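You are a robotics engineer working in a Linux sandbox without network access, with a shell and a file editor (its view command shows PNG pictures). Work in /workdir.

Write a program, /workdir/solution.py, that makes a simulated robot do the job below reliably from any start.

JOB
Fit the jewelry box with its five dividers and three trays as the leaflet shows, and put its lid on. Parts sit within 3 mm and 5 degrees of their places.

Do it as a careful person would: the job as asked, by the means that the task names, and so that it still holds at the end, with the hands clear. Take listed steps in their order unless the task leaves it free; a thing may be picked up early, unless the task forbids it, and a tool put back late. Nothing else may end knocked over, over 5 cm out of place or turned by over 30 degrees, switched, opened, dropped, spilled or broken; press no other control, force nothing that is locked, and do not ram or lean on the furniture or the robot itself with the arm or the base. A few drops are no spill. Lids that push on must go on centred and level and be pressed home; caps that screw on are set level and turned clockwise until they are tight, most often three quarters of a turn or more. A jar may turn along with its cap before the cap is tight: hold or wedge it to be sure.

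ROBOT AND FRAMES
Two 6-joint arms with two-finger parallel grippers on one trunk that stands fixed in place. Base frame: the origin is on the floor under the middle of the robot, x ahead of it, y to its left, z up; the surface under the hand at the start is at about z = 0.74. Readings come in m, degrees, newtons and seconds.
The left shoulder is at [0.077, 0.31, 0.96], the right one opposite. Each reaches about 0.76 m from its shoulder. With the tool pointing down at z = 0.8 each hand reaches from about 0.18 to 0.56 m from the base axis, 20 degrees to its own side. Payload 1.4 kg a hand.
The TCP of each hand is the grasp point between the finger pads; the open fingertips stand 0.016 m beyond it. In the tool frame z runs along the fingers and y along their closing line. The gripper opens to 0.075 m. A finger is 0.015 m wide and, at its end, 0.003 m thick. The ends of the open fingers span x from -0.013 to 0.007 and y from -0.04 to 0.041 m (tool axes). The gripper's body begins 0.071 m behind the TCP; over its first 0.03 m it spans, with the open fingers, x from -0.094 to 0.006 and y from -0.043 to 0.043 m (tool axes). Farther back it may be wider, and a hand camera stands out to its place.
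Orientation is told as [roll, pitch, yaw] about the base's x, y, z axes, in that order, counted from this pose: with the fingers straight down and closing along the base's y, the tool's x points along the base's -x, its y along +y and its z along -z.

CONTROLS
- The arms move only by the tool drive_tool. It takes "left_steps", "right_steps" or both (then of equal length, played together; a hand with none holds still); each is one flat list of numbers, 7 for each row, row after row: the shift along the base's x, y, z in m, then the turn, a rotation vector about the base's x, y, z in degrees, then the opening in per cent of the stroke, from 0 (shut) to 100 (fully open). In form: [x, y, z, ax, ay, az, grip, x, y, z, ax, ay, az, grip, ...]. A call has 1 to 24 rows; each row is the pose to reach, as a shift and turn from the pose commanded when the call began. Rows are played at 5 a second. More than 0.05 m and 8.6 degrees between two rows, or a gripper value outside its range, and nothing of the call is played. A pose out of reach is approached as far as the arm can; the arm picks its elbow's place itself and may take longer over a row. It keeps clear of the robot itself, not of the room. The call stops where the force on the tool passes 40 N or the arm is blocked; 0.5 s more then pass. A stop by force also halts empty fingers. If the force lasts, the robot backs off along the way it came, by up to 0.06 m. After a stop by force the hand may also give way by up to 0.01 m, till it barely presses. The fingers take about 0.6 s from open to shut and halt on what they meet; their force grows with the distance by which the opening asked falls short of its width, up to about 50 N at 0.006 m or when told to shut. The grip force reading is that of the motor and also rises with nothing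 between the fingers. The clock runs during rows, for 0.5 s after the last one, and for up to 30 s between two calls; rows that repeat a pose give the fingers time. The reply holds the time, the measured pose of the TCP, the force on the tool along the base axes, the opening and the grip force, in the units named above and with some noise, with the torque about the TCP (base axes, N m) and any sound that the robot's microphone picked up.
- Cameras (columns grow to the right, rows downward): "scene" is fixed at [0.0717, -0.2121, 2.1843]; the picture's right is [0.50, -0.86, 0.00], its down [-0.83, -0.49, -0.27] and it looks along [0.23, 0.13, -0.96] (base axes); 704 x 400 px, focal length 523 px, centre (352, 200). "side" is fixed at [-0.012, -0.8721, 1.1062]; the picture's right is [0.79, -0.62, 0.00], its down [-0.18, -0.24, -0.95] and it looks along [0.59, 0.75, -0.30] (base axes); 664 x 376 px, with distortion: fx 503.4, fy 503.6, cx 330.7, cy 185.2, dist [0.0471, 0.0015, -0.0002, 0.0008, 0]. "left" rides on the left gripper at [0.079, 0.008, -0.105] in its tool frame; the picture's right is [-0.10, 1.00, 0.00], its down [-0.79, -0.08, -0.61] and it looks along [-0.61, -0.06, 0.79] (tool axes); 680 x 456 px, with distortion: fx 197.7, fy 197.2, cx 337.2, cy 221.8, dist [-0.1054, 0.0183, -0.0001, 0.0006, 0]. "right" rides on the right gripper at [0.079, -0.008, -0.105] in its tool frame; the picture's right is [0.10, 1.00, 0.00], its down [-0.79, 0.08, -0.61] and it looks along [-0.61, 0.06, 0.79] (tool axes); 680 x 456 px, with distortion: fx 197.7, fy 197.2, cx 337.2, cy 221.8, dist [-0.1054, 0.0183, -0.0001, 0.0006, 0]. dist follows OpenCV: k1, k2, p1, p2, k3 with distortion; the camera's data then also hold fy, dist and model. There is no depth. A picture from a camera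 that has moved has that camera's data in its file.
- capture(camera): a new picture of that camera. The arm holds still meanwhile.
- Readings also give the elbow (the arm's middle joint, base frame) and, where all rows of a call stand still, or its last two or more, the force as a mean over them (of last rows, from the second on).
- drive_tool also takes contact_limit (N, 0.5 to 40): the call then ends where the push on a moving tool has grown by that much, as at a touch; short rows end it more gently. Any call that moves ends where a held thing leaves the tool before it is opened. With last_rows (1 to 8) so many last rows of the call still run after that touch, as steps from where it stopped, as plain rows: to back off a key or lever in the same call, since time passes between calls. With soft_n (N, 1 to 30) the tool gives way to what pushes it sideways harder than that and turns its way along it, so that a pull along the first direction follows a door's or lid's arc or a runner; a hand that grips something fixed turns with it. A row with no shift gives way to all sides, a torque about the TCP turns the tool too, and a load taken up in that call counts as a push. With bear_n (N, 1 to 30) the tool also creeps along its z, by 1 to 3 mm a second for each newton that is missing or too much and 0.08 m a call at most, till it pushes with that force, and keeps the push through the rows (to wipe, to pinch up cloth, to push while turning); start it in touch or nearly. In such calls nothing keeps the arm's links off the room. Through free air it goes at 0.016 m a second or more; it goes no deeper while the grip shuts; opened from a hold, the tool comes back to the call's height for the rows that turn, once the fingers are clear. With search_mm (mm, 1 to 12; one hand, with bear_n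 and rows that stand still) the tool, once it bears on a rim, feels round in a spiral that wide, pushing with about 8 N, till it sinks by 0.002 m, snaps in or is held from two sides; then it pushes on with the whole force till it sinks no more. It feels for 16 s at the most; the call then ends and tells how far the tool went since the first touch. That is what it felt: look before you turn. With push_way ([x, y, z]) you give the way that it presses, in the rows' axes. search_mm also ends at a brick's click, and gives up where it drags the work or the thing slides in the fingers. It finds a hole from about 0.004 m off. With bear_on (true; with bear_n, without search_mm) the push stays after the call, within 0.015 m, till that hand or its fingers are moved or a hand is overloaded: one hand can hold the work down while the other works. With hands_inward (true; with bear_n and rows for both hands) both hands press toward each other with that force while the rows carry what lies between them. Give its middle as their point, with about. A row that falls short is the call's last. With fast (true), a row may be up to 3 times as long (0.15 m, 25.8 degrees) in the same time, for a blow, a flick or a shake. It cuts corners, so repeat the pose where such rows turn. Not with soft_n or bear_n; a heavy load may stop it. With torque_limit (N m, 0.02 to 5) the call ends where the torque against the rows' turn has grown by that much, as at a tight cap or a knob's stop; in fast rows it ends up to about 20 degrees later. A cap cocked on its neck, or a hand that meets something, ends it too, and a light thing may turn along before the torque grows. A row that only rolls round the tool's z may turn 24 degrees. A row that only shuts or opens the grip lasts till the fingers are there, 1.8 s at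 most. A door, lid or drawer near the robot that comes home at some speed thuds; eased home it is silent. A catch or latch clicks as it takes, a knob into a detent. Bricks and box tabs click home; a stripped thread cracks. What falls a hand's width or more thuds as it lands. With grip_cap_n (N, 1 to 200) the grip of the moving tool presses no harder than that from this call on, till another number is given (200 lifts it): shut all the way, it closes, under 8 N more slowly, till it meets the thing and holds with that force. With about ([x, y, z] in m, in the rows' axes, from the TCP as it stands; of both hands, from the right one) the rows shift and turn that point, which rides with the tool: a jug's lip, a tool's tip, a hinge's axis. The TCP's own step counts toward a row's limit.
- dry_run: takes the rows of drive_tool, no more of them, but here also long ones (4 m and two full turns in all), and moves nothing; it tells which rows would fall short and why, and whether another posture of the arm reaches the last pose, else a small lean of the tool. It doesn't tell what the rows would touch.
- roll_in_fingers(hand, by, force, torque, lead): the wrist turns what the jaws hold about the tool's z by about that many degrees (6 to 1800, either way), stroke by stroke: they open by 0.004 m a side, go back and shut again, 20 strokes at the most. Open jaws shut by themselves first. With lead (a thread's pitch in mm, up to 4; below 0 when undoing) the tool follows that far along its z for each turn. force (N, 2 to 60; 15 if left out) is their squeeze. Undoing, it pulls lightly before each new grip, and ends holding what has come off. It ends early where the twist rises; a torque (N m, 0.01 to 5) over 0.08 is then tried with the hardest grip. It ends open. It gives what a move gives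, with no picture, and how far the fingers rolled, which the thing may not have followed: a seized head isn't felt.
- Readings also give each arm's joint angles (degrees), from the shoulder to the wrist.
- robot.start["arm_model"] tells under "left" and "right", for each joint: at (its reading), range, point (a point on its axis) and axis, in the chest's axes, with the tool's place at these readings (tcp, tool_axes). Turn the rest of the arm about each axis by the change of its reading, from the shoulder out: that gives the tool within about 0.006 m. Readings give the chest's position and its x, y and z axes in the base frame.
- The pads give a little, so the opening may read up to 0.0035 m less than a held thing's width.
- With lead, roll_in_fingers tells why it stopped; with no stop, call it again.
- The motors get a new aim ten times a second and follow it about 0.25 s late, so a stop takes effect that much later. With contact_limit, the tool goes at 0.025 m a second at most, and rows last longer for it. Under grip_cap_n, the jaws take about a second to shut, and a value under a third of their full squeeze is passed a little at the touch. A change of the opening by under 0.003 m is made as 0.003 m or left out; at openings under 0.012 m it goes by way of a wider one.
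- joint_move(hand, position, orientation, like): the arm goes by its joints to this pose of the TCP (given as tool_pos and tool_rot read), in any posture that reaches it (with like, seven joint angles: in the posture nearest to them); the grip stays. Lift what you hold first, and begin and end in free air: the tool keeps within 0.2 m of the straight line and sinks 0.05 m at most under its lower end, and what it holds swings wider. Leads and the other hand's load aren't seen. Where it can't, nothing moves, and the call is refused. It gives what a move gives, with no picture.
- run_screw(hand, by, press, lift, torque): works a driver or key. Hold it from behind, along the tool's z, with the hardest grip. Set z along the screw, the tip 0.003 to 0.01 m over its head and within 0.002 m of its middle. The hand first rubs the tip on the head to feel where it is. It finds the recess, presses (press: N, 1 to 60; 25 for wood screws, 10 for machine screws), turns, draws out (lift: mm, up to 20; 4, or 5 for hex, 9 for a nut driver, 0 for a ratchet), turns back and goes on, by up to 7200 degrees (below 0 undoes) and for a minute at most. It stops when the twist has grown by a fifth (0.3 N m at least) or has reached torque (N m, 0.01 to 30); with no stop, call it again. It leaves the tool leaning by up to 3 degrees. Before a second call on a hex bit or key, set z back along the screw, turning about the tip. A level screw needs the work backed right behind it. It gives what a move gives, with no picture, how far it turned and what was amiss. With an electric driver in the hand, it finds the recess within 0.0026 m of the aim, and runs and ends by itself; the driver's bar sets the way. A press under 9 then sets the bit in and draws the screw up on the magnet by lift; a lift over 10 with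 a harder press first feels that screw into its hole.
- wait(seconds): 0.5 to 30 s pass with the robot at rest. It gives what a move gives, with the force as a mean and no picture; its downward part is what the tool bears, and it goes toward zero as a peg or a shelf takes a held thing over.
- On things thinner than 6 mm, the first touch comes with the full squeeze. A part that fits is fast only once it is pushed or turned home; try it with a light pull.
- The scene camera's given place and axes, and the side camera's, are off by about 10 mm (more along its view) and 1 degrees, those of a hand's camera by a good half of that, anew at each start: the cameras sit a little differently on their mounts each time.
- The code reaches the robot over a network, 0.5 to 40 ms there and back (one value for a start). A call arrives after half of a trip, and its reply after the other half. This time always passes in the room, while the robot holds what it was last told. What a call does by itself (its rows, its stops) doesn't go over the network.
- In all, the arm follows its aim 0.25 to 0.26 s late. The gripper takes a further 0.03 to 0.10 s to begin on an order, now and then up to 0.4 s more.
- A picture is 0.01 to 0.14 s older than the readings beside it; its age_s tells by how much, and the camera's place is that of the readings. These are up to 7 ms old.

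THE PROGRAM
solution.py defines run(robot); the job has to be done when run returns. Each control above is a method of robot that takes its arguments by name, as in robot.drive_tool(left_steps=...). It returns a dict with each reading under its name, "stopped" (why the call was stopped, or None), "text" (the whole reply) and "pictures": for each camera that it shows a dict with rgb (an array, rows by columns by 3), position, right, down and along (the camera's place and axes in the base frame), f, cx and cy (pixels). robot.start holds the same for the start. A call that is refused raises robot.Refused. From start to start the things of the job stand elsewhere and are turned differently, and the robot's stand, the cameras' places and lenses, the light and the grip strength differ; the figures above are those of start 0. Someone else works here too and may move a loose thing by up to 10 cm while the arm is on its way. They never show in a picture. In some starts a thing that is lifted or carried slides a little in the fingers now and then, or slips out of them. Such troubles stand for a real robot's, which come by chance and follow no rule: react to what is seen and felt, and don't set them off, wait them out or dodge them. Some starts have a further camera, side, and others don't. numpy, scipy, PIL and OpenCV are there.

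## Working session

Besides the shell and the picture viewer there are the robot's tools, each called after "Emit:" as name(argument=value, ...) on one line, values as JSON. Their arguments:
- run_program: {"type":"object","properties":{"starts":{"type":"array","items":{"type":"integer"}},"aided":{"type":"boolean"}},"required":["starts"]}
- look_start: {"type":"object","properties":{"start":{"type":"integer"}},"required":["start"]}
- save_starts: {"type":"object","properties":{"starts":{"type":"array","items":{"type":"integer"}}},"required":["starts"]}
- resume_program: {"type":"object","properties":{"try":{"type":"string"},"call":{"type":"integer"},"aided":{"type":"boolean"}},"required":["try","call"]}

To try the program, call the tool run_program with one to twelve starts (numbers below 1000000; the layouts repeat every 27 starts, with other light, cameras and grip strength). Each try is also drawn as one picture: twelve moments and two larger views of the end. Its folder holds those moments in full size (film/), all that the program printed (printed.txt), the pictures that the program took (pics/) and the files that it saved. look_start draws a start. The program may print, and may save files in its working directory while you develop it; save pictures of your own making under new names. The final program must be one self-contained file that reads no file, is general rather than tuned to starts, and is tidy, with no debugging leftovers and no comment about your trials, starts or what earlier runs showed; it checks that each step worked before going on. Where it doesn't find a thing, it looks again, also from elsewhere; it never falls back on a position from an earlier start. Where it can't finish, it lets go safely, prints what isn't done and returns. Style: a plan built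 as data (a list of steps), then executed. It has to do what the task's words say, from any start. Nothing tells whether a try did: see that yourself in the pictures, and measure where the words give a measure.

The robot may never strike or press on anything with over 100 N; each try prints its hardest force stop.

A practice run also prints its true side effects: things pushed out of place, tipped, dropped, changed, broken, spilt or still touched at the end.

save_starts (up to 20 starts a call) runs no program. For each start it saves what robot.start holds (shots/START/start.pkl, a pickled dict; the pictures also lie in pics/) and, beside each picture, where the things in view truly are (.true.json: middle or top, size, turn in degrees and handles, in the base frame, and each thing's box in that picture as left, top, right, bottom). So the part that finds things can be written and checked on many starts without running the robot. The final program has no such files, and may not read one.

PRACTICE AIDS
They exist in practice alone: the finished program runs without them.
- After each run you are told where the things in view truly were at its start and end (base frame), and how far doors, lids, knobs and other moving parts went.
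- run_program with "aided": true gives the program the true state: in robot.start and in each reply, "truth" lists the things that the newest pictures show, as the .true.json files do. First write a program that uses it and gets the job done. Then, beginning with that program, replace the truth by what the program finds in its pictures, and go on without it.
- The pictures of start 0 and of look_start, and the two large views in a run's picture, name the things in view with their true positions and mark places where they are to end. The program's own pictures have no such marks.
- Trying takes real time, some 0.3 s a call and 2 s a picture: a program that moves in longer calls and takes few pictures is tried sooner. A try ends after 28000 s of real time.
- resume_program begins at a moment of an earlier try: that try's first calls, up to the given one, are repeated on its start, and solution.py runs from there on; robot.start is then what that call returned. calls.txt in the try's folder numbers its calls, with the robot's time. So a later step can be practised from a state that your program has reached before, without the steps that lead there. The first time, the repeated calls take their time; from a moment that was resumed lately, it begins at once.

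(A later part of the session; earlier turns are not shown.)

```bash
cd /workdir && cat src/d_spot.py src/e_things.py src/f_arm.py
```

```text
# ---------------------------------------------------------------- finding things from afar

CELL = 2.5 * MM
WORKSPACE = np.array([[0.17, -0.74], [0.86, 0.74]])

# How surfaces look from above against the table: least and greatest lightness, warmth and greenness.
LOOKS = {
    "dark wood": ((-4, 0.4, -0.6), (-0.4, 1.9, 0.05)),
    "pale wood": ((0.38, -0.15, -0.35), (2.2, 0.9, 0.2)),
    "red wood": ((-1.5, 0.6, -1.2), (0.8, 2.6, 0.5)),
    "red": ((-3, 1.0, -2.5), (-0.4, 3.5, -0.65)),
    "green": ((-3, -1.0, 0.4), (-0.3, 0.6, 2.5)),
    "blue": ((-3, -3.5, -1.6), (-0.3, -1.05, -0.2)),
    "board": ((-1.5, -1.1, -0.2), (0.6, -0.26, 0.22)),
    "table": ((-1.5, -0.22, -0.2), (0.6, 0.2, 0.2)),
    "wood": ((-4, 0.35, -2.5), (1.5, 3.5, 0.5)),
}


def patch(length, width, x=0, y=0):
    return x, y, length, width


# Pattern of each kind of thing: (look, weight, patch, hole in the patch), and the height at which it is drawn.
PATTERNS = {
    "box": (0.035, [("dark wood", 0.5, patch(204, 144), patch(180, 120)), ("wood", 0.5, patch(180, 120), None),
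                    ("dark wood", -0.9, patch(250, 190), patch(208, 148))]),
    "lid": (0.020, [("pale wood", 0.7, patch(196, 136), patch(80, 40)), ("dark wood", 0.3, patch(50, 12), None),
                    ("pale wood", -0.7, patch(230, 170), patch(208, 148)), ("pale wood", -0.3, patch(50, 12), None)]),
    "board": (0.009, [("board", 1, patch(280, 320), patch(230, 270)), ("table", -1, patch(280, 320), patch(230, 270)),
                      ("board", -1, patch(320, 360), patch(282, 322))]),
    **{colour: (0.014, [(colour, 0.4, patch(44, 44, 0, 28), None), (colour, 0.4, patch(44, 44, 0, -28), None),
                        ("red wood", 0.2, patch(60, 118), patch(50, 108)),
                        (colour, -0.8, patch(84, 142), patch(62, 120))])
       for colour in ("red", "green", "blue")},
    **{kind: (0.034, [("pale wood", 1, patch(length, 6), None),
                      ("pale wood", -0.7, patch(length, 44), patch(length, 24)),
                      ("pale wood", -0.6, patch(length + 56, 8), patch(length + 8, 8))])
       for kind, length in (("long", 182), ("short", 122))},
}
ENOUGH = {"board": 0.2, "lid": 0.48, "long": 0.5, "short": 0.62}


def plan_view(view, height, region=WORKSPACE):
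    """The picture's features laid onto a level plane, and where the picture shows that plane."""
    x, y = np.meshgrid(*(np.arange(a, b, CELL) for a, b in region.T), indexing="ij")
    points = apply(inv(view.camera.T), np.dstack([x, y, np.full_like(x, TABLE + height)]))
    pixels = view.pixels(points)
    return sample(view.features, pixels), view.shows(pixels) & (unit(points)[..., 2] > 0.35)


def table_colour(view):
    features, shown = plan_view(view, 0, np.array([[0.2, -0.55], [0.7, 0.55]]))
    return np.median(features[shown], axis=0)


def likeness(features, look):
    low, high = np.array(LOOKS[look], np.float32)
    return (np.minimum(features - low, high - features) / np.float32([0.5, 0.4, 0.25]) + 0.5).clip(0, 1).prod(-1)


def stencil(area, hole, yaw, half):
    x, y = np.mgrid[-half:half + 1, -half:half + 1] * CELL / MM
    cos, sin = np.cos(yaw * DEG), np.sin(yaw * DEG)
    u, v = x * cos + y * sin, y * cos - x * sin

    def inside(cx, cy, length, width):
        return (np.minimum(length / 2 - abs(u - cx), width / 2 - abs(v - cy)) * MM / CELL + 0.5).clip(0, 1)
    mask = inside(*area) * (1 - inside(*hole) if hole else 1)
    return (mask / mask.sum()).astype(np.float32)


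def spot(view, white, pattern, region=WORKSPACE, count=1):
    """The best matches of a pattern in a view: (score, level pose at the pattern's height)."""
    height, parts = pattern
    features, shown = plan_view(view, height, region)
    maps = {look: likeness(features - white, look) * shown.astype(np.float32) for look, *_ in parts}
    half = int(max(np.hypot(area[2], area[3]) for _, _, area, _ in parts) / 2 * MM / CELL) + 1
    yaws = np.arange(0, 180, 4.0)
    scores = np.array([sum(cv2.filter2D(maps[look], -1, sum(weight * stencil(area, hole, yaw, half)
                                                            for name, weight, area, hole in parts if name == look),
                                        borderType=cv2.BORDER_CONSTANT) for look in maps) for yaw in yaws])
    found, best = [], scores.max(0)
    for _ in range(count):
        i, j = np.unravel_index(best.argmax(), best.shape)
        k = scores[:, i, j].argmax()
        a, b, c = scores[[k - 1, k, (k + 1) % len(yaws)], i, j]
        yaw = yaws[k] + 2 * (a - c) / min(a - 2 * b + c, -1e-9)
        found.append((b, flat(*(region[0] + np.array([i, j]) * CELL), TABLE + height, yaw)))
        taken = stencil(patch(2 * parts[0][2][2], 2 * max(parts[0][2][3], 24)), None, yaw, 2 * half)
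        mark = np.zeros_like(best)
        mark[i, j] = 1
        best[cv2.filter2D(mark, -1, taken / taken.max(), borderType=cv2.BORDER_CONSTANT) > 0.5] = -1
    return found


# ---------------------------------------------------------------- the things of the job

@dataclass(frozen=True)
class Kind:
    name: str
    shape: Shape
    stand: float    # height of its foot above the table at the start (mm)
    slack: tuple    # doubt of that height (mm) and of its tilt about x and y (degrees)
    grips: tuple = ()   # fingertip point x, y, z (mm), the tool's yaw, the width held (mm), reluctance
    pitch: float = 0    # the forward lean of the tool that suits it best
    ledges: tuple = ()  # heights over its place (mm) at which it can catch on the way in
    leeway: tuple = (5, 5)  # how far off it may seem to sit along its x and y (mm); grooves and walls hold it closer


TRAY_GRIPS = ((0, 0, 8, 0, 6, 0), *((0, y, 8, 0, 4, 3) for y in both(56)),
              *((x, y, 8, 90, 4, 3) for x in both(27) for y in both(28)))
BOX_GRIPS = tuple((x, y, z, 90 * (y == 0), 11, reluctance) for x, y in ((0, 64.5), (0, -64.5), (94.5, 0), (-94.5, 0))
                  for z, reluctance in ((42, 0), (56, 5)))
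KINDS = {kind.name: kind for kind in (
    Kind("box", box_shape(), 0, (0.5, 0.15, 0.15), BOX_GRIPS, 10),
    Kind("board", BOARD, 0, (0.5, 0.15, 0.15)),
    Kind("long", divider_shape(183, SHORT_GROOVES, (0, 13.1), (13.1, DIVIDER_HEIGHT)), 9, (0.5, 3, 0.3),
         ((0, 0, 9, 0, 6, 0),), 0, (54,)),
    Kind("short", divider_shape(123, LONG_GROOVES, (14.3, DIVIDER_HEIGHT), (0, 14.3)), 9, (0.5, 3, 0.3),
         ((0, 0, 12, 0, 6, 0),), 0, (54, 28, 14)),
    *(Kind(colour, tray_shape(colour), 5, (4, 4, 6), TRAY_GRIPS, 10, (26, 18), (2.4, 5))
      for colour in ("red", "green", "blue")),
    Kind("lid", lid_shape(), 6, (4, 2.5, 3), ((0, 0, 16, 0, 14, 0), (0, 0, 16, 90, 60, 2)), 15, (5,), (2.8, 2.8)),
)}
COUNTS = {"box": 1, "board": 2, "long": 2, "short": 3, "red": 1, "green": 1, "blue": 1, "lid": 1}
ROLLS = dict.fromkeys(("long", "short"), (0, *(side * roll for roll in range(3, 25, 3) for side in (-1, 1))))


class Thing(Frame):
    """Its parent is None while it lies loose, a tool frame while held, and the box once it is put in."""

    def __init__(self, kind):
        super().__init__()
        self.kind, self.shape = kind, kind.shape
        self.located = self.fallen = False
        self.place = None

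    def top(self):
        return TABLE + 0.14 if self.fallen else apply(self.T, self.shape.corners)[:, 2].max()


@dataclass
class Grasp:
    arm: "Arm"
    tool: np.ndarray    # the tool's pose in the thing's frame once it is held
    width: float
    roll: float         # how far the tool leans sideways from that pose while it takes the thing
    cost: float

    def taking(self, T):
        tips = shift(z=10 * MM)
        return T @ self.tool @ tips @ turn("x", self.roll) @ inv(tips)

    def opening(self, extra):
        return min(self.width + extra * MM, STROKE)


def grip_pose(x, y, z, yaw, pitch):
    z += 8 * abs(np.sin(pitch * DEG))
    return flat(x * MM, y * MM, z * MM, yaw) @ turn("y", -pitch) @ DOWN @ shift(3 * MM, 0, -16 * MM)


def footprint(shape, T, step=0.012):
    """Points round the foot of a shape's bounding box."""
    (x0, y0, _), (x1, y1, _) = shape.bounds
    corners = np.array([[x0, y0, 0], [x1, y0, 0], [x1, y1, 0], [x0, y1, 0], [x0, y0, 0]])
    sides = [np.linspace(a, b, int(np.linalg.norm(b - a) / step) + 2) for a, b in zip(corners, corners[1:])]
    return apply(T, np.concatenate(sides + [np.zeros((1, 3))]))


def gap(shape, T, points):
    """The least level distance of points from a shape's bounding box (negative inside)."""
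    return (abs(apply(inv(T), points)[:, :2]) - shape.bounds[1, :2]).max(1).min()


# ---------------------------------------------------------------- the arms

STROKE = 0.075
UP = np.array([0, 0, 1.0])
STEERING = np.array([0.35] * 5 + [0.7])     # the share of a miss that one step makes up; more makes soft joints hunt
ARMS_APART = 0.055
GRIPPER_BALLS = MM * np.array([(-44, 0, -190, 45), (-44, 0, -130, 50), (-50, 0, -85, 62), (-5, 0, -85, 50),
                               (40, 0, -120, 30), (82, 0, -112, 32), (-15, 0, -40, 42), (-3, 0, 0, 22)])


class Trouble(Exception):
    """A step did not work out."""


def arm_balls(hand, T):
    """Balls (x, y, z, radius) that enclose an arm whose tool is at T."""
    q = joints_for(hand, T)[0]
    shoulder = shift(0.06, 0.3 * SIDE[hand], 0.96) @ turn("z", -SIDE[hand] * q[0]) @ shift(x=0.02) @ turn("y", q[1])
    forearm = shoulder @ shift(z=UPPER_ARM) @ turn("y", q[2])
    centres = apply(forearm, np.linspace([-0.03, 0, 0], FOREARM, 6))
    return np.r_[np.c_[centres, np.full(6, 0.05)], np.c_[apply(T, GRIPPER_BALLS[:, :3]), GRIPPER_BALLS[:, 3]]]


def ball_gap(a, b):
    return (np.linalg.norm(a[:, None, :3] - b[:, :3], axis=2) - a[:, None, 3] - b[:, 3]).min()


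def trunk_gap(T):
    """How far a gripper at T keeps ahead of the robot's trunk, or above it."""
    x, _, z = apply(T, GRIPPER_BALLS[:, :3]).T - GRIPPER_BALLS[:, 3]
    return np.maximum(x - 0.15, z - 0.93).min()


def line(A, B, step):
    """Poses on the straight way from A to B."""
    way = between(A, B)
    count = int(max(np.linalg.norm(way[:3]) / step, np.linalg.norm(way[3:]) / (4 * DEG))) + 1
    return [moved(A, way * k / count) for k in range(1, count + 1)]


class Arm:
    """One arm. Poses are true ones; `read` and `aim` are those of its motors."""

    def __init__(self, robot, hand, belief):
        self.robot, self.hand, self.belief = robot, hand, belief
        self.read = self.aim = self.reading(robot.start)
        self.width = self.opening = robot.start[f"{hand}_gripper_width"]
        self.error = Frame(pose(self.read[:3, 3]))
        self.tool = Frame(pose(R=self.read[:3, :3]), self.error)
        self.camera = Frame(parent=self.tool)
        self.told_mount = inv(self.read) @ camera_pose(robot.start["pictures"][hand])
        self.forces = [np.zeros(3)]     # the readings of force since the last glide through free air
        self.held = self.grasp = self.view = self.white = None
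        belief.reset(self.error, spread(5, 5, 3, 2.2, 2.2, 3))

    def reading(self, reply):
        R = Rotation.from_euler("xyz", reply[f"{self.hand}_tool_rot"], degrees=True).as_matrix()
        return pose(reply[f"{self.hand}_tool_pos"], R @ DOWN[:3, :3])

    def follow(self, read):
        """Take in a new reading of the pose; its error changes with the way that the arm has gone."""
        step = between(self.read, read)
        way = np.linalg.norm(step[:3]) / 0.2 + np.linalg.norm(step[3:]) / (80 * DEG)
        self.belief.loosen(self.error, spread(2.8, 2.8, 2, 0.7, 0.7, 0.5) * np.sqrt(min(way, 2.5) + 0.005))
        self.error.local = pose(self.error.local[:3, 3] + step[:3], self.error.local[:3, :3])
        self.read, self.tool.local = read, pose(R=read[:3, :3])

    def as_read(self, T):
        return pose(T[:3, 3] - self.error.local[:3, 3] + self.read[:3, 3], self.error.local[:3, :3].T @ T[:3, :3])

    def margin(self, *poses):
        """How far the worst of some poses is from the limits of reach, in degrees."""
        return min(min(joints_for(self.hand, T)[1], trunk_gap(T) / MM) for T in map(self.as_read, poses))

    def outward(self, T):
        """The level way from the shoulder to a pose."""
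        return unit((T[:3, 3] - [0.06, 0.3 * SIDE[self.hand], 0]) * [1, 1, 0])

    def balls(self, T):
        return arm_balls(self.hand, self.as_read(T))

    def lowest(self, T):
        """The height of the lowest point of the gripper and of what it holds, with the tool at T."""
        points = np.array([(0, -self.width / 2, 0.017), (0, self.width / 2, 0.017), (0.1, 0, -0.092)])
        if self.held:
            points = np.r_[points, apply(self.held.local, self.held.shape.corners)]
        return apply(T, points)[:, 2].min()

    def lag(self):
        return self.aim[:3, 3] - self.read[:3, 3]

    def play(self, aims, **options):
        """Drive through poses of the motors."""
        for first in range(0, len(aims), 24):
            part = aims[first:first + 24]
            rows = [[*between(self.aim, T) / np.repeat([1, DEG], 3), 100 * min(self.opening / STROKE, 1)] for T in part]
            reply = self.robot.drive_tool(**{f"{self.hand}_steps": [float(v) for v in np.ravel(rows)]}, **options)
            self.follow(self.reading(reply))
            self.aim, self.width = part[-1], reply[f"{self.hand}_gripper_width"]
            self.forces.append(np.array(reply[f"{self.hand}_force"]))
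            if reply["stopped"] or "out of reach" in reply["text"]:
                self.aim = self.read
                raise Trouble(f"the {self.hand} arm stopped: {reply['stopped'] or 'out of reach'}")

    def set_opening(self, opening, **options):
        self.opening = opening
        self.play([self.aim] * 3, **options)

    def sweep(self, T, floor):
        """Poses of the motors on the way to T by the joints, kept as high as its ends or as a floor."""
        start, end = (joints_for(self.hand, P)[0] for P in (self.aim, self.as_read(T)))
        fine = [tool_at(self.hand, q) for q in np.linspace(start, end, 12)]
        steps = np.array([between(a, b) for a, b in zip(fine, fine[1:])]).reshape(-1, 2, 3)
        rows = 11 * (np.linalg.norm(steps, axis=2) / [0.04, 0.13]).max()
        times = np.linspace(0, 1, int((1.9 if self.held else 1.35) * rows) + 3)[1:]
        times = times - 0.3 * np.sin(2 * np.pi * times) / (2 * np.pi)
        poses = [tool_at(self.hand, start + t * (end - start)) for t in times]
        floor = min(floor, self.lowest(self.aim), self.lowest(poses[-1]))
        return [within_limits(self.hand, shift(z=max(0, floor - self.lowest(P))) @ P) for P in poses]

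    def glide(self, T, step=0.008):
        """Go straight to T through free air."""
        self.play(line(self.aim, self.as_read(T), step))
        del self.forces[:-1]

    def draw(self, way, step):
        """Shift the aim, keeping the corrections that it holds."""
        self.play(line(self.aim, pose(way) @ self.aim, step))

    def push(self, way):
        """How hard the tool pushes along a way, beyond what it read in free air."""
        return (np.median(self.forces[:5], axis=0) - self.forces[-1]) @ way

    def lower(self, T, way=-UP, step=1.5 * MM, limit=3.0, patience=0):
        """Feed the tool along a way till it is level with T, steering toward T; False if it is held up first.

        Joints that keep moving one way follow small corrections best, so the feed is steady. Once the
        tool pushes with the limit, it only steers, for as many steps as its patience lasts.
        """
        for _ in range(60):
            miss = between(self.tool.T, T)
            ahead, excess = miss[:3] @ way, self.push(way) - limit
            patience -= excess > 0
            if ahead < 0.5 * MM or patience < 0:
                break
            miss[:3] -= ahead * way
            feed = min(step, max(ahead, 1.5 * MM)) if excess <= 0 else -min(excess, 3) * 0.3 * MM
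            self.play([moved(self.aim, STEERING * miss + np.r_[feed * way, 0, 0, 0])])
        return ahead < 0.5 * MM

    def wiggle(self, size, turns=2):
        """Let the aim circle round where it is, rocking a little."""
        phases = np.linspace(0, 2 * np.pi * turns, 10 * turns + 1)[1:]
        sizes = size * np.minimum(1, np.minimum(phases, phases[-1] - phases) / 1.8)
        self.play([moved(self.aim, s * np.array([np.cos(a), np.sin(a), 0, 0, 0, 7 * np.sin(1.5 * a)]))
                   for a, s in zip(phases, sizes)])
```

```bash
cd /workdir && cat src/g_cell.py
```

```text
# ---------------------------------------------------------------- seeing and planning

FINGERTIPS = shift(z=10 * MM)
SLIDE = spread(2, 0.2, 2, 0.2, 2, 0.2)     # how a thing may slide between the pads, about the fingertips
HALF_TURNS = (np.eye(4), turn("z", 180))


def park_pose(hand):
    return flat(0.24, 0.5 * SIDE[hand], 0.97, 20 * SIDE[hand]) @ turn("y", -10) @ DOWN


def hover_height(kind):
    return (kind.ledges[0] + 25) * MM


class Cell:
    """The robot and what it knows of the table."""

    def __init__(self, robot):
        self.robot, self.belief = robot, Belief()
        self.arms = [Arm(robot, hand, self.belief) for hand in SIDE]
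        self.things = [Thing(KINDS[name]) for name, count in COUNTS.items() for _ in range(count)]
        self.box, self.box_site = self.things[0], None
        self.scene = Frame(camera_pose(robot.start["pictures"]["scene"]))
        self.belief.reset(self.scene, spread(10, 10, 20, 1.2, 1.2, 1.2))

    def other(self, arm):
        return self.arms[arm is self.arms[0]]

    def free_arms(self):
        return [arm for arm in self.arms if arm.held is None]

    def holder(self, thing):
        return next((arm for arm in self.arms if arm.held is thing), None)

    def of_kind(self, *names):
        return [thing for thing in self.things if thing.kind.name in names]

    def loose(self, *names):
        return [thing for thing in self.of_kind(*names or KINDS) if thing.located and thing.parent is None]

    def bodies(self, but=None):
        return [(thing.shape, thing.T) for thing in self.things if thing.located and thing is not but]

    # -- close looks

    def picture(self, camera):
        return self.robot.capture(camera=camera)["pictures"][camera]

    def calibrate(self, arm):
        picture = self.robot.start["pictures"][arm.hand]
        for attempt in range(4):
            arm.camera.local, agreement = camera_mount(picture, arm.told_mount, arm.width)
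            arm.view = self.hand_view(arm, picture)
            arm.white = table_colour(arm.view)
            if agreement > 0.6:
                return
            self.travel(arm, flat(0.28, 0.25 * SIDE[arm.hand], 0.88, -20 * attempt * SIDE[arm.hand]) @ DOWN)
            picture = self.picture(arm.hand)
        raise Trouble(f"the {arm.hand} camera does not show its fingers")

    def hand_view(self, arm, picture):
        view = View(picture, arm.camera)
        view.cover(gripper_shape(arm.width, with_camera=False), inv(arm.camera.local))
        return view

    def shoot(self, *arms):
        """Take pictures with hands' cameras; their poses tell where the arms have crept to."""
        for arm, picture in [(arm, self.picture(arm.hand)) for arm in arms]:
            arm.follow(camera_pose(picture) @ inv(arm.told_mount))
            arm.view = self.hand_view(arm, picture)

    def edges(self, arm, thing, M=None):
        """The edges of a thing that a hand's camera should see, at the believed pose or at M in its frame."""
        other = self.other(arm)
        bodies = self.bodies() + [(gripper_shape(other.width), other.tool.T)]
        return visible_edges(arm.view, arm.camera.T if M is None else thing.T @ inv(M), thing.shape, thing.T, bodies)

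    def search(self, arm, thing):
        """The best fit of a thing in a hand's view within the doubt of its pose; None if too little would show."""
        expected, doubt = inv(arm.camera.T) @ thing.T, self.belief.doubt(thing, arm.camera)
        fits = []
        for around in (False, True, False, True):
            M = fits[-1].M if around else expected
            edges = self.edges(arm, thing, M)
            if len(edges.points) < 24:
                break
            fits.append(fit_edges(arm.view, edges, expected, doubt, M if around else None))
            if fits[-1].agreement > 0.75 and (around or np.linalg.norm(fits[-1].M[:3, 3] - M[:3, 3]) < 4 * MM):
                break
        return max(fits[1::2] or fits, key=Fit.merit, default=None)

    def unsettle(self, thing):
        """Allow for a thing having slid in the fingers, dropped into the box or been pushed along the table."""
        if self.holder(thing):
            self.belief.loosen(thing, 4 * SLIDE, thing.parent.T @ FINGERTIPS)
        else:
            self.belief.loosen(thing, spread(3, 3, 3, 2, 2, 2) if thing.parent else spread(8, 8, *thing.kind.slack, 6))

    def match(self, arm, thing):
        """Learn a thing's pose from a hand's view: True if it is there, False if not, None if too little would show."""
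        fit = self.search(arm, thing)
        if fit is None:
            return None
        if fit.agreement < 0.75 or fit.surprise > 40:
            before = self.belief.P.copy()
            self.unsettle(thing)
            wider = self.search(arm, thing)
            if wider and wider.agreement > 0.65 and wider.merit() > fit.merit() + 0.12:
                fit = wider
            else:
                self.belief.P = before
        if fit.agreement < 0.58 or fit.surprise > 40:
            return False
        self.belief.learn(thing, arm.camera, fit.M, fit.information * min(fit.agreement / 0.85, 1) ** 4)
        return True

    def look(self, arm, *things):
        """Take a picture with a hand's camera and fit the things in it, in their order."""
        self.shoot(arm)
        return {thing: self.match(arm, thing) for thing in things}

    # -- finding things

    def sight(self, view, thing, T):
        """Take in the match of a thing's pattern at the pose T."""
        kind = thing.kind
        height = T[2, 3] - TABLE - kind.stand * MM
        yaw = yaw_of(T) if not thing.located else yaw_of(thing.T) + (yaw_of(T) - yaw_of(thing.T) + 90) % 180 - 90
        seen = flat(*T[:2, 3], TABLE + kind.stand * MM, yaw if kind.name != "box" else yaw % 180 - 180)
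        miss = between(thing.T, seen)
        if not thing.located or np.linalg.norm(miss[:2]) > 10 * MM or abs(miss[5]) > 6 * DEG:
            self.belief.put(thing, seen, None, spread(100, 100, *kind.slack, 30))
        else:
            self.belief.loosen(thing, spread(3, 3, 0, 0, 0, 2))
        thing.located = True
        ends = np.array([[-0.06, 0, height], [0.06, 0, height]])
        target = view.pixels(apply(inv(view.camera.T) @ seen, ends))
        M = expected = inv(view.camera.T) @ thing.T
        sigma = (6 if kind.name in ("box", "board") or thing.fallen else 2.5) * MM * view.focal[0] / M[2, 3]
        for _ in range(3):
            pixels, motion = view.motion(M, ends)
            M, information = adjust(M, expected, self.belief.doubt(thing, view.camera), motion.reshape(4, 6),
                                    (target - pixels).ravel(), np.full(4, sigma ** -2))
        self.belief.learn(thing, view.camera, M, information)

    def scan(self, view, white, things):
        """Find loose things by their patterns; gives those that were not found."""
        missing, taken = [], []
        for name in COUNTS:
            wanted = [thing for thing in things if thing.kind.name == name]
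            found = spot(view, white, PATTERNS[name], count=len(wanted) + 3) if wanted else []
            if name not in ("long", "short") and any(thing.fallen for thing in wanted):
                found = [T for score, T in found if score > 0.3]
            else:
                found = [T for score, T in found if score > ENOUGH.get(name, 0.55) and self.is_clear(name, T, taken)]
            found = found[:len(wanted)]
            taken += [(name, T) for T in found]
            while found:
                thing, k = min(itertools.product(wanted, range(len(found))), key=lambda pair: (
                    np.linalg.norm(pair[0].T[:2, 3] - found[pair[1]][:2, 3]) if pair[0].located else 1))
                self.sight(view, thing, found.pop(k))
                wanted.remove(thing)
            missing += wanted
        return missing

    def is_clear(self, name, T, taken):
        """Whether a match is not just a part of something else."""
        if name in ("box", "board"):
            return True
        others = [(KINDS[other].shape, S) for other, S in taken if other == "long" and name == "short"]
        others += [(self.box.shape, self.box.T)] * self.box.located
        return all(gap(shape, S, T[None, :3, 3]) > 8 * MM for shape, S in others)

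    def survey(self):
        """Find all loose things from above, and with the hands' cameras those that do not show there."""
        for arm in self.arms:
            self.park(arm)
        view = View(self.picture("scene"), self.scene)
        covered = [self.box] * any(thing.fallen for thing in self.of_kind("lid"))
        wanted = [thing for thing in self.things if thing.parent is None and thing not in covered]
        missing = self.scan(view, table_colour(view), wanted)
        for (x, y), arm in itertools.product(((0.36, 0.3), (0.36, 0.05), (0.3, 0.48)), self.free_arms()):
            if any(thing.kind.name != "board" for thing in missing):
                self.travel(arm, flat(x, y * SIDE[arm.hand], 0.98, 0) @ turn("y", -10) @ DOWN)
                self.look(arm, *(thing for thing in self.loose("box", "lid") if thing not in missing and not thing.fallen))
                missing = self.scan(arm.view, arm.white, missing)
                self.park(arm)
        for thing in missing:
            thing.located = thing.located and thing.kind.name in ("box", "board")
        for thing in self.loose():
            if thing.fallen:
                self.examine(thing)

    def lies(self, thing):
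        """Poses in which a fallen thing may rest on the table or on other things and show as it does from above."""
        eye = self.scene.T[:3, 3]
        for roll, pitch in itertools.product(range(-36, 37, 12), repeat=2):
            T = flat(*thing.T[:3, 3], yaw_of(thing.T)) @ turn("x", roll) @ turn("y", pitch)
            sights = apply(T, thing.shape.points) - eye
            reach = [(TABLE - eye[2]) / sights[:, 2]] + [shape.cast(S, eye, sights)[0] for shape, S in self.bodies(thing)]
            yield pose((np.min(reach) - 1) * (T[:3, 3] - eye)) @ T

    def examine(self, thing):
        """Find out from close by how a fallen thing lies."""
        lies = list(self.lies(thing))
        for arm in sorted(self.free_arms(), key=lambda arm: -SIDE[arm.hand] * thing.T[1, 3]):
            if not self.overlook(arm, thing):
                continue
            thing.located = False
            self.look(arm, self.box)
            thing.located, fits = True, []
            for T in lies:
                self.belief.put(thing, T, None, spread(6, 6, 5, 4.5, 4.5, 4))
                fits.append(self.search(arm, thing))
            best = max(filter(None, fits), key=Fit.merit, default=None)
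            if best and best.agreement > 0.62:
                self.belief.put(thing, arm.camera.T @ best.M, None, spread(4, 4, 4, 2, 2, 2))
                if self.match(arm, thing):
                    thing.fallen = False
                    return
        thing.located = False

    # -- ways through the air

    def clear_height(self):
        """How high hands and what they hold travel."""
        tops = [thing.top() for thing in self.things if (thing.located or thing.fallen) and not self.holder(thing)]
        return max(tops + [TABLE + BOX_RIM * MM]) + 0.023

    def clearance(self, arm, aims):
        other = self.other(arm)
        balls = other.balls(other.tool.T)
        return min(ball_gap(arm_balls(arm.hand, P), balls) for P in aims)

    def travel(self, arm, T):
        """Go to T over everything; the other arm makes way."""
        if arm.margin(T) < -15:
            raise Trouble(f"the {arm.hand} arm does not reach so far")
        self.rise(arm)
        aims = arm.sweep(T, self.clear_height())
        if self.clearance(arm, aims) < ARMS_APART - 0.005:
            self.park(self.other(arm))
        arm.play(aims)

    def overlook(self, arm, thing):
        """Point a hand at a thing from well above it; False if it is too far for that."""
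        out = arm.outward(thing.T)
        for pitch in range(0, 56, 5):
            P = flat(*thing.T[:2, 3], TABLE + 0.03, np.arctan2(out[1], out[0]) / DEG) @ turn("y", -pitch) @ DOWN
            P = P @ shift(z=0.15 / P[2, 2])
            if arm.margin(P) > 3:
                self.travel(arm, P)
                return True
        return False

    def rise(self, arm, way=UP):
        """Raise the hand and what it holds to the clear height, drawing it in where the reach asks for that."""
        up = self.clear_height() - arm.lowest(arm.tool.T)
        if up > 8 * MM:
            lift = way / way[2] * up
            options = [lift - arm.outward(arm.tool.T) * back for back in np.arange(0, 0.12, 0.005)]
            lift = next((option for option in options if arm.margin(pose(option) @ arm.tool.T) > 2), lift)
            arm.draw(lift - UP * arm.lag()[2], 0.02)

    def park(self, arm):
        if np.linalg.norm(arm.tool.T[:3, 3] - park_pose(arm.hand)[:3, 3]) > 0.05:
            self.rise(arm)
            arm.play(arm.sweep(park_pose(arm.hand), self.clear_height()))

    # -- grasps

    def room(self, T, width, but):
        """The least distance of a gripper at T from the table and from all things but one."""
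        points = apply(T, gripper_points(round(width, 3)))
        gaps = [-shape.depth(apply(inv(S), points)).max() for shape, S in self.bodies(but)
                if np.linalg.norm(S[:2, 3] - T[:2, 3]) < 0.35]
        return min(gaps + [points[:, 2].min() - TABLE])

    def strain(self, arm, poses):
        """The cost of working at poses near the end of an arm's reach."""
        margin = arm.margin(*poses)
        return np.inf if margin < 2 else max(0, 9 - margin) ** 2 / 12

    def holds(self, kind):
        """The ways to hold a kind of thing: (tool pose in its frame, width, cost)."""
        for (x, y, z, yaw, width, cost), flip, pitch in itertools.product(kind.grips, (0, 180), range(0, 51, 5)):
            yield grip_pose(x, y, z, yaw + flip, pitch), width * MM, cost + ((pitch - kind.pitch) / 15) ** 2

    def grasps(self, thing, T):
        """The grasps that reach a thing at the pose T, cheapest first."""
        found = []
        for arm, (tool, width, cost) in itertools.product(self.free_arms(), self.holds(thing.kind)):
            options = []
            for roll in ROLLS.get(thing.kind.name, (0, -4, 4, -8, 8)):
                grasp = Grasp(arm, tool, width, roll, cost + (roll / 6) ** 2)
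                P = grasp.taking(T)
                grasp.cost += self.strain(arm, [P, P @ shift(z=-0.06)])
                options.append(grasp)
                if grasp.cost <= cost:
                    break
            found.append(min(options, key=lambda option: option.cost))
        return sorted((grasp for grasp in found if grasp.cost < np.inf), key=lambda grasp: grasp.cost)

    def can_take(self, thing, T, grasp):
        return all(self.room(grasp.taking(T) @ shift(z=-back), grasp.opening(16), thing) > 1.5 * MM for back in (0, 0.03))

    def putting(self, arm, P, rise):
        """The cost of coming down by `rise` to the tool pose P, with some reach to spare."""
        return self.strain(arm, [P, pose(rise * UP + 0.012 * arm.outward(P)) @ P])

    def transfer(self, thing, T, goal):
        """The best grasp by which a thing at T can be put into the box at a goal, or None."""
        best = None
        for grasp in self.grasps(thing, T):
            for P in (goal @ half @ grasp.tool for half in HALF_TURNS):
                cost = grasp.cost + self.putting(grasp.arm, P, hover_height(thing.kind))
                if (cost < (best.cost if best else np.inf) and self.can_take(thing, T, grasp)
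                        and self.room(P, grasp.opening(8), thing) > 0):
                    best = replace(grasp, cost=cost)
        return best

    def way_round(self, arm, place):
        """A place in the box, turned so that the arm can put what it holds there; None if it cannot."""
        thing, options = arm.held, []
        for turned in (place @ half for half in HALF_TURNS):
            P = self.box.T @ turned @ inv(thing.local)
            margin = arm.margin(P, shift(z=hover_height(thing.kind)) @ P)
            if margin > 1.5 and self.room(P, arm.grasp.opening(8), thing) > -3 * MM:
                options.append((margin, turned))
        return max(options, key=lambda option: option[0], default=(0, None))[1]
```

```bash
cd /workdir && cat src/h_work.py
```

```text
# ---------------------------------------------------------------- the work

NUDGES = ((0, 0), (0, 0), (0, 0), (0, 0.8), (0, -0.8), (1, 0), (-1, 0), (0, 0))     # where to try at the rim (mm)


def height_over(thing, place):
    """How high the highest corner of a thing's foot is above a place (mm)."""
    return apply(inv(place) @ thing.T, thing.shape.corners[::2])[:, 2].max() / MM


class Worker(Cell):

    def find_all(self):
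        for arm in self.arms:
            self.calibrate(arm)
        self.survey()
        self.inspect_box()

    def inspect_box(self):
        """A close look at the box, which also tells how far the scene camera is off."""
        if not self.box.located:
            raise Trouble("the box was not found")
        for arm in self.arms:
            if self.overlook(arm, self.box):
                self.regard(arm, self.box)

    # -- taking and letting go

    def regard(self, arm, thing):
        """Look at a thing till it keeps still; it has to be near where it is believed to be."""
        near = [other for other in self.loose() if other is not thing and other.kind.name != "board"
                and np.linalg.norm(other.T[:2, 3] - thing.T[:2, 3]) < 0.16]
        for _ in range(4):
            before = (inv(arm.camera.T) @ thing.T)[:3, 3]
            if not self.look(arm, thing, *near)[thing]:
                break
            if np.linalg.norm((inv(arm.camera.T) @ thing.T)[:3, 3] - before) < 15 * MM:
                return
        raise Trouble(f"the {thing.kind.name} is not where it was")

    def approach(self, thing, grasp):
        arm, T = grasp.arm, grasp.taking(thing.T)
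        arm.opening = grasp.opening(30)
        self.travel(arm, T @ shift(z=(self.clear_height() - arm.lowest(T)) / T[2, 2]))
        self.regard(arm, thing)

    def grip(self, thing, choose):
        """Close a hand on a thing, by the grasp that `choose` gives for its latest pose."""
        grasp = None
        for _ in range(4):
            last, grasp = grasp, choose()
            if grasp is None:
                raise Trouble(f"no grasp reaches the {thing.kind.name}")
            if last and last.arm is grasp.arm and last.tool[:3, 1] @ grasp.tool[:3, 1] > 0.9:
                break
            self.approach(thing, grasp)
        arm = grasp.arm
        arm.opening = grasp.opening(18)
        arm.glide(grasp.taking(thing.T) @ shift(z=-0.032), 0.012)
        self.regard(arm, thing)
        arm.lower(grasp.taking(thing.T), grasp.taking(thing.T)[:3, 2], 4 * MM, limit=4)
        self.regard(arm, thing)
        miss = as_step(inv(grasp.taking(thing.T)) @ arm.tool.T)
        if np.linalg.norm(miss[:3]) > 5 * MM:
            raise Trouble(f"the fingers did not get round the {thing.kind.name}")
        arm.set_opening(0)
        if not -3.6 * MM < arm.width - grasp.width < 4 * MM:
            arm.set_opening(grasp.opening(18))
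            raise Trouble(f"the fingers missed the {thing.kind.name}")
        return grasp

    def pick(self, thing, choose):
        grasp = self.grip(thing, choose)
        arm, boxed = grasp.arm, gap(self.box.shape, self.box.T, footprint(thing.shape, thing.T)) < 0
        tips, wanted = arm.tool.T @ FINGERTIPS, grasp.tool @ FINGERTIPS
        off = as_step(inv(tips) @ thing.T @ wanted) * [1, 0, 1, 0, 1, 0]    # the pads set the rest straight
        self.belief.put(thing, tips @ as_pose(off) @ inv(wanted), arm.tool, np.zeros(6))
        self.belief.loosen(thing, spread(1, 1, 1, 1.5, 1, 1.5), tips)
        arm.held, arm.grasp, thing.place = thing, grasp, None
        way = UP if boxed else UP - tips[:3, 2]
        arm.draw(0.018 * way / way[2], 0.005)
        self.rise(arm, UP if boxed else -tips[:3, 2])
        self.check_hold(arm)

    def check_hold(self, arm):
        thing = arm.held
        self.belief.loosen(thing, SLIDE, arm.tool.T @ FINGERTIPS)
        if self.look(arm, thing)[thing] is False:
            raise Trouble(f"the {thing.kind.name} does not show in the fingers")

    def let_go(self, arm, parent):
        thing = arm.held
        self.belief.put(thing, thing.T, parent, spread(0.8, 0.8, 1.2, 1.5, 0.8, 0.7))
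        arm.held, arm.opening = None, arm.grasp.opening(9)
        arm.play([shift(z=np.clip(arm.push(-UP) - 1.5, 0, 6) * 0.6 * MM) @ arm.aim] * 3)
        arm.draw(0.025 * UP, 0.007)
        self.rise(arm)

    # -- the box

    def awkwardness(self, B):
        """How hard it is to reach all places in the box when it stands at B."""
        left, right = self.arms
        total = 0
        for arm, name, x, y in ((left, "long", 0, 20.5), (left, "short", 45, 0), (right, "red", -60, 0), (right, "lid", 0, 0)):
            kind = KINDS[name]
            goal = B @ flat(x * MM, y * MM, (BOX_RIM - kind.ledges[0]) * MM, 90 * (name == "short"))
            total += min(((pitch - kind.pitch) / 15) ** 2
                         + self.putting(arm, goal @ half @ grip_pose(*kind.grips[0][:4], pitch), hover_height(kind))
                         for pitch in (5, 15, 25, 35) for half in HALF_TURNS)
        return min(total, 1000)

    def crowding(self, start, end):
        """How much the box would crowd other things on its way and at its end: the cost and the worst of them."""
        way, costs = between(start, end), []
        for thing in self.loose():
            if thing is not self.box and np.linalg.norm(thing.T[:2, 3] - end[:2, 3]) < 0.42:
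                points = footprint(thing.shape, thing.T)
                gaps = [gap(self.box.shape, moved(start, way * t), points) for t in np.linspace(0, 1, 6)]
                wanted = 8 * MM if thing.kind.name == "board" else 20 * MM
                short = max(0, min(gaps[0], 8 * MM) - min(gaps)) + max(0, wanted - gaps[-1]) / 2
                costs.append(((short / (5 * MM)) ** 2, thing))
        return sum(cost for cost, _ in costs), max(costs, key=lambda pair: pair[0], default=(0, None))[1]

    def best_site(self):
        """Where the box is best worked on, and what has to make room for it first."""
        now = self.box.T
        sites = [now] + [flat(x, y, now[2, 3], yaw) for x in np.arange(0.32, 0.47, 0.02)
                         for y in np.arange(-0.03, 0.13, 0.025) for yaw in (-102, -90, -78)]
        options = []
        for B in sites:
            cost = self.awkwardness(B) + (B is not now) * (1 + 8 * np.linalg.norm(B[:2, 3] - now[:2, 3]))
            if cost < min((option[0] for option in options), default=np.inf):
                crowding, worst = self.crowding(now, B)
                options.append((cost + crowding, B, None))
                if worst and worst.kind.name in ("red", "green", "blue", "lid"):
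                    worst.located = False
                    options.append((cost + 6 + self.crowding(now, B)[0], B, worst))
                    worst.located = True
        return min(options, key=lambda option: option[0])[1:]

    def bring_box(self):
        """Slide the box to where both arms can work in it."""
        box = self.box
        for _ in range(4):
            site, obstacle = self.best_site()
            if obstacle:
                self.set_aside(obstacle, keep_clear=[moved(box.T, between(box.T, site) * t) for t in (0.5, 1)])
            elif np.allclose(site, box.T):
                break
            else:
                self.slide_box(site)
        self.box_site = box.T

    def slide_box(self, site):
        box = self.box

        def choose():
            found = [(grasp.cost + self.strain(grasp.arm, [grasp.taking(site), shift(z=0.04) @ grasp.taking(site)]), grasp)
                     for grasp in self.grasps(box, box.T) if abs(grasp.roll) < 5]
            found = sorted((pair for pair in found if pair[0] < np.inf), key=lambda pair: pair[0])
            return next((grasp for _, grasp in found if self.can_take(box, box.T, grasp)), None)
        grasp = self.grip(box, choose)
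        arm, start, hold = grasp.arm, box.T, inv(box.T) @ grasp.arm.tool.T
        aims = [arm.as_read(B @ hold) for B in line(start, site, 0.008)]
        if self.clearance(arm, aims) < ARMS_APART:
            self.park(self.other(arm))
        try:
            arm.play(aims)
        finally:
            box.local = moved(start, between(start, arm.tool.T @ inv(hold)) * [1, 1, 0, 0, 0, 1])
            self.belief.loosen(box, spread(6, 6, 0.3, 0.1, 0.1, 5))
            arm.glide(arm.tool.T)
            arm.set_opening(grasp.opening(20))
        self.rise(arm)
        self.regard(arm, box)

    # -- moving a thing out of the way or into reach

    def resting_places(self, thing, keep_clear):
        """Free level poses for a thing on the table or on a board, nearest first."""
        found = []
        obstacles = [(other.shape, other.T) for other in self.loose() if other is not thing and other.kind.name != "board"]
        obstacles += [(self.box.shape, B) for B in keep_clear]
        for x, y, yaw in itertools.product(np.arange(0.26, 0.56, 0.04), np.arange(-0.48, 0.49, 0.04), range(0, 180, 45)):
            T = flat(x, y, TABLE, yaw)
            points = footprint(thing.shape, T, 0.025)
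            if points[:, 0].min() < 0.2 or abs(points[:, 1]).max() > 0.54:
                continue
            if any(gap(shape, S, points) < 0.035 for shape, S in obstacles):
                continue
            for board in self.loose("board"):
                if gap(BOARD, board.T, points) < 0.012:
                    racked = board.T[1, 3] > self.box.T[1, 3]
                    within = (abs(apply(inv(board.T), points)[:, :2]) < BOARD.bounds[1, :2] - 0.01).all()
                    T = shift(z=BOARD.bounds[1, 2]) @ T if within and not racked else None
                    break
            if T is not None:
                found.append(T)
        return sorted(found, key=lambda T: np.linalg.norm(T[:2, 3] - thing.T[:2, 3]))

    def rest_for(self, arm, keep_clear, goal):
        """Where an arm can put down what it holds so that it can be taken well afterwards."""
        thing = arm.held
        for T, half in itertools.product(self.resting_places(thing, keep_clear), HALF_TURNS):
            P = T @ half @ inv(thing.local)
            if self.putting(arm, P, 0.08) < 1 and self.room(P, arm.grasp.opening(30), thing) > 0:
                arm.held = None
                after = next(iter(self.grasps(thing, T)), None) if goal is None else self.transfer(thing, T, goal)
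                arm.held = thing
                if after and after.cost < 4:
                    return T @ half
        raise Trouble(f"there is no room to put the {thing.kind.name} down")

    def set_aside(self, thing, keep_clear=(), goal=None):
        if not self.holder(thing):
            self.pick(thing, lambda: next((grasp for grasp in self.grasps(thing, thing.T)
                                           if self.can_take(thing, thing.T, grasp)), None))
        arm = self.holder(thing)
        T = self.rest_for(arm, keep_clear, goal)
        self.travel(arm, shift(z=self.clear_height() - T[2, 3]) @ T @ inv(thing.local))
        self.check_hold(arm)
        arm.glide(shift(z=0.02) @ T @ inv(thing.local))
        arm.lower(shift(z=-0.012) @ T @ inv(thing.local), step=2 * MM)
        self.let_go(arm, None)
        self.belief.put(thing, flat(*thing.T[:2, 3], T[2, 3], yaw_of(thing.T)), None, spread(5, 5, 2, 2, 2, 4))
        self.regard(arm, thing)

    # -- putting a part into the box

    def post(self, watcher, arm, poses):
        """Set the free hand where it best sees the box and the held part, which passes through tool poses."""
        view, thing, box = watcher.view, arm.held, self.box
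        T = poses[1] @ thing.local
        outline = apply(box.T, np.r_[box.shape.corners, footprint(box.shape, shift(z=BOX_RIM * MM), 0.07)[:-1]])
        points = np.r_[outline, apply(T, thing.shape.points[::len(thing.shape.points) // 20])]
        busy = np.concatenate([arm.balls(P) for P in poses]
                              + [arm_balls(arm.hand, P) for P in arm.sweep(poses[0], self.clear_height())[::2]])
        holder = gripper_shape(arm.width)

        def worth(P):
            C = P @ watcher.camera.local
            rays, local = points - C[:3, 3], apply(inv(C), points)
            shown = view.shows(view.pixels(local)) & (unit(local)[:, 2] > 0.5)
            clear = shown & (holder.cast(poses[1], C[:3, 3], rays)[0] > 1)
            broadside = np.linalg.norm(np.cross(unit(rays), T[:3, 0]), axis=1)
            return shown[:len(outline)].mean() ** 2 * (clear * broadside / np.linalg.norm(rays, axis=1)).sum()

        def is_safe(P):
            balls = watcher.balls(P)
            return (watcher.margin(P) > 4 and balls[:, 0].max() < 0.58 and ball_gap(balls, busy) > ARMS_APART + 0.008
                    and self.clearance(watcher, watcher.sweep(P, self.clear_height())) > ARMS_APART)

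        options, floor = [(1.25 * worth(watcher.tool.T), watcher.tool.T)], self.clear_height()
        for bearing, distance, skew, pitch in itertools.product(
                range(60, 161, 20), np.arange(0.18, 0.4, 0.04), range(-50, 51, 25), (0, 25)):
            eye = flat(*box.T[:2, 3], TABLE + 0.2, SIDE[watcher.hand] * bearing) @ shift(x=distance)
            P = eye @ turn("z", 180 + skew) @ turn("y", -pitch) @ DOWN @ pose(-watcher.camera.local[:3, 3])
            P = shift(z=max(0, floor - watcher.lowest(P))) @ P
            options.append((worth(P), P))
        best = next((P for _, P in sorted(options, key=lambda option: -option[0]) if is_safe(P)), None)
        if best is not None and best is not options[0][1]:
            watcher.opening = 0.012
            self.travel(watcher, best)

    def watch(self, thing):
        """Look at the box and at a part on its way into it with both hands; the plainest sights count first."""
        self.shoot(*self.arms)
        seen = {self.box: [], thing: []}
        for arm, sight in sorted(itertools.product(self.arms, seen), key=lambda pair: (
                pair[0].held is not pair[1], -self.edges(*pair).plainness.sum())):
            seen[sight].append(self.match(arm, sight))
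        if not any(seen[self.box]):
            raise Trouble("the box does not show where it should")
        if False in seen[thing] and not any(seen[thing]):
            raise Trouble(f"the {thing.kind.name} does not show where it should")

    def seat(self, arm, place, drift):
        """Lower the held part into its place; `drift` tells how far off it keeps along the box at each ledge."""
        thing, watcher = arm.held, self.other(arm)
        rim, hover = thing.kind.ledges[0], hover_height(thing.kind) / MM

        def tool(height, aside=0, nudge=(0, 0)):
            return self.box.T @ shift(aside * MM, 0, height * MM) @ place @ shift(*np.multiply(nudge, MM)) @ inv(thing.local)

        def is_below(height):
            self.belief.loosen(thing, SLIDE / 3, arm.tool.T @ FINGERTIPS)
            self.belief.loosen(self.box, spread(0.7, 0.7, 0, 0, 0, 0.3))
            self.watch(thing)
            return height_over(thing, self.box.T @ place) < height

        self.post(watcher, arm, [tool(hover), tool(rim), tool(0)])
        self.look(watcher, self.box)
        self.travel(arm, tool(hover))
        self.belief.loosen(thing, SLIDE, arm.tool.T @ FINGERTIPS)
        self.watch(thing)
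        for nudge in NUDGES:
            arm.glide(tool(rim + 17, drift[0], nudge), 0.003)
            for height in (9, 4):
                arm.lower(tool(rim + height, drift[0], nudge))
                self.watch(thing)
            arm.lower(tool(rim - 5.5, drift[0], nudge), limit=2.5, patience=4)
            if is_below(rim - 2.5):
                break
            arm.draw(25 * MM * UP, 0.008)
        else:
            raise Trouble(f"the {thing.kind.name} does not pass the rim")
        for attempt in range(8):
            for ledge in thing.kind.ledges[1:]:
                arm.lower(tool(ledge + 6, drift[1]), step=4 * MM, limit=5)
                arm.lower(tool(ledge - 3, drift[1]), limit=3.5, patience=3)
            arm.lower(tool(8), step=4 * MM, limit=5)
            arm.lower(tool(-4), limit=4)
            if is_below(2.2):
                break
            if attempt % 2:
                arm.draw(8 * MM * UP, 0.004)
            arm.wiggle(2 * MM)
        else:
            raise Trouble(f"the {thing.kind.name} does not go down")
        self.let_go(arm, self.box)
        self.watch(thing)

    def is_home(self, thing, place):
        miss = as_step(inv(place) @ thing.local)
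        return (height_over(thing, self.box.T @ place) < 3 and abs(miss[5]) < 4.5 * DEG
                and (abs(miss[:2]) < np.multiply(thing.kind.leeway, MM)).all())

    def put_in(self, name, x, y, yaw, drift=(0, 0)):
        """Put a part of a kind at its place in the box (mm and degrees in the box's frame)."""
        place = flat(x * MM, y * MM, (BOX_RIM - KINDS[name].ledges[0]) * MM, yaw)
        parts = [thing for thing in self.of_kind(name) if thing.located and thing.place is None]
        if not parts:
            raise Trouble(f"no {name} was found")
        thing = min(parts, key=lambda part: (part.parent is None, np.linalg.norm(part.T[:2, 3])))
        for _ in range(3):
            arm = self.holder(thing)
            if arm and self.way_round(arm, place) is not None:
                break
            if arm or self.transfer(thing, thing.T, self.box.T @ place) is None:
                self.set_aside(thing, goal=self.box.T @ place)
            self.pick(thing, lambda: self.transfer(thing, thing.T, self.box.T @ place))
        else:
            raise Trouble(f"no hold brings the {name} to its place")
        place = self.way_round(arm, place)
        self.seat(arm, place, drift)
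        if not self.is_home(thing, place):
            raise Trouble(f"the {name} does not sit in its place")
        thing.place = place

    # -- after trouble

    def recover(self):
        """Get the hands clear, find everything anew and bring the box back if it has been moved."""
        for arm in self.arms:
            if arm.held and arm.width < max(arm.grasp.width - 3.6 * MM, 0.6 * MM):
                self.belief.put(arm.held, arm.held.T, None, spread(50, 50, 50, 30, 30, 30))
                arm.held.located, arm.held.fallen, arm.held = False, True, None
            if arm.held is None and arm.opening == 0:
                arm.set_opening(min(arm.width + 0.012, STROKE))
            self.rise(arm)
        self.survey()
        if self.box_site is not None and self.awkwardness(self.box.T) > self.awkwardness(self.box_site) + 4:
            self.bring_box()

    def put_down(self, arm):
        """Put a held part on a free place, or failing that on whatever lies below."""
        try:
            self.set_aside(arm.held)
        except Trouble:
            if arm.held:
                arm.lower(shift(z=TABLE - 0.01 - arm.lowest(arm.tool.T)) @ arm.tool.T, step=4 * MM)
                self.let_go(arm, None)

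    def finish(self):
        for arm in self.arms:
            if arm.held:
                self.put_down(arm)
            self.park(arm)


# ---------------------------------------------------------------- the plan

PLAN = [
    ("find the things", Worker.find_all, ()),
    ("slide the box within reach of both arms", Worker.bring_box, ()),
    ("fit the far long divider", Worker.put_in, ("long", 0, 20.5, 0)),
    ("fit the near long divider", Worker.put_in, ("long", 0, -20.5, 0)),
    ("fit the right short divider", Worker.put_in, ("short", 45, 0, 90)),
    ("fit the middle short divider", Worker.put_in, ("short", 0, 0, 90)),
    ("fit the left short divider", Worker.put_in, ("short", -45, 0, 90)),
    ("put the red tray on the left", Worker.put_in, ("red", -59.5, 0, 0, (3, 0))),
    ("put the green tray in the middle", Worker.put_in, ("green", -0.3, 0, 0, (3, 2))),
    ("put the blue tray on the right", Worker.put_in, ("blue", 59.4, 0, 0, (-1.5, 0.3))),
    ("put the lid on", Worker.put_in, ("lid", 0, 0, 0)),
]
ATTEMPTS = 6


def attempt(worker, title, action, arguments):
    """Try a step till it works; after each failure the robot takes stock first."""
    for failures in range(ATTEMPTS):
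        try:
            if failures:
                worker.recover()
            action(worker, *arguments)
            return True
        except (Trouble, worker.robot.Refused) as trouble:
            print(f"{title}: {trouble}")
    return False


def run(robot):
    worker, left = Worker(robot), list(PLAN)
    while left and attempt(worker, *left[0]):
        left.pop(0)
    attempt(worker, "clear the hands", Worker.finish, ())
    print("not done: " + "; ".join(step[0] for step in left) if left else "done")
```

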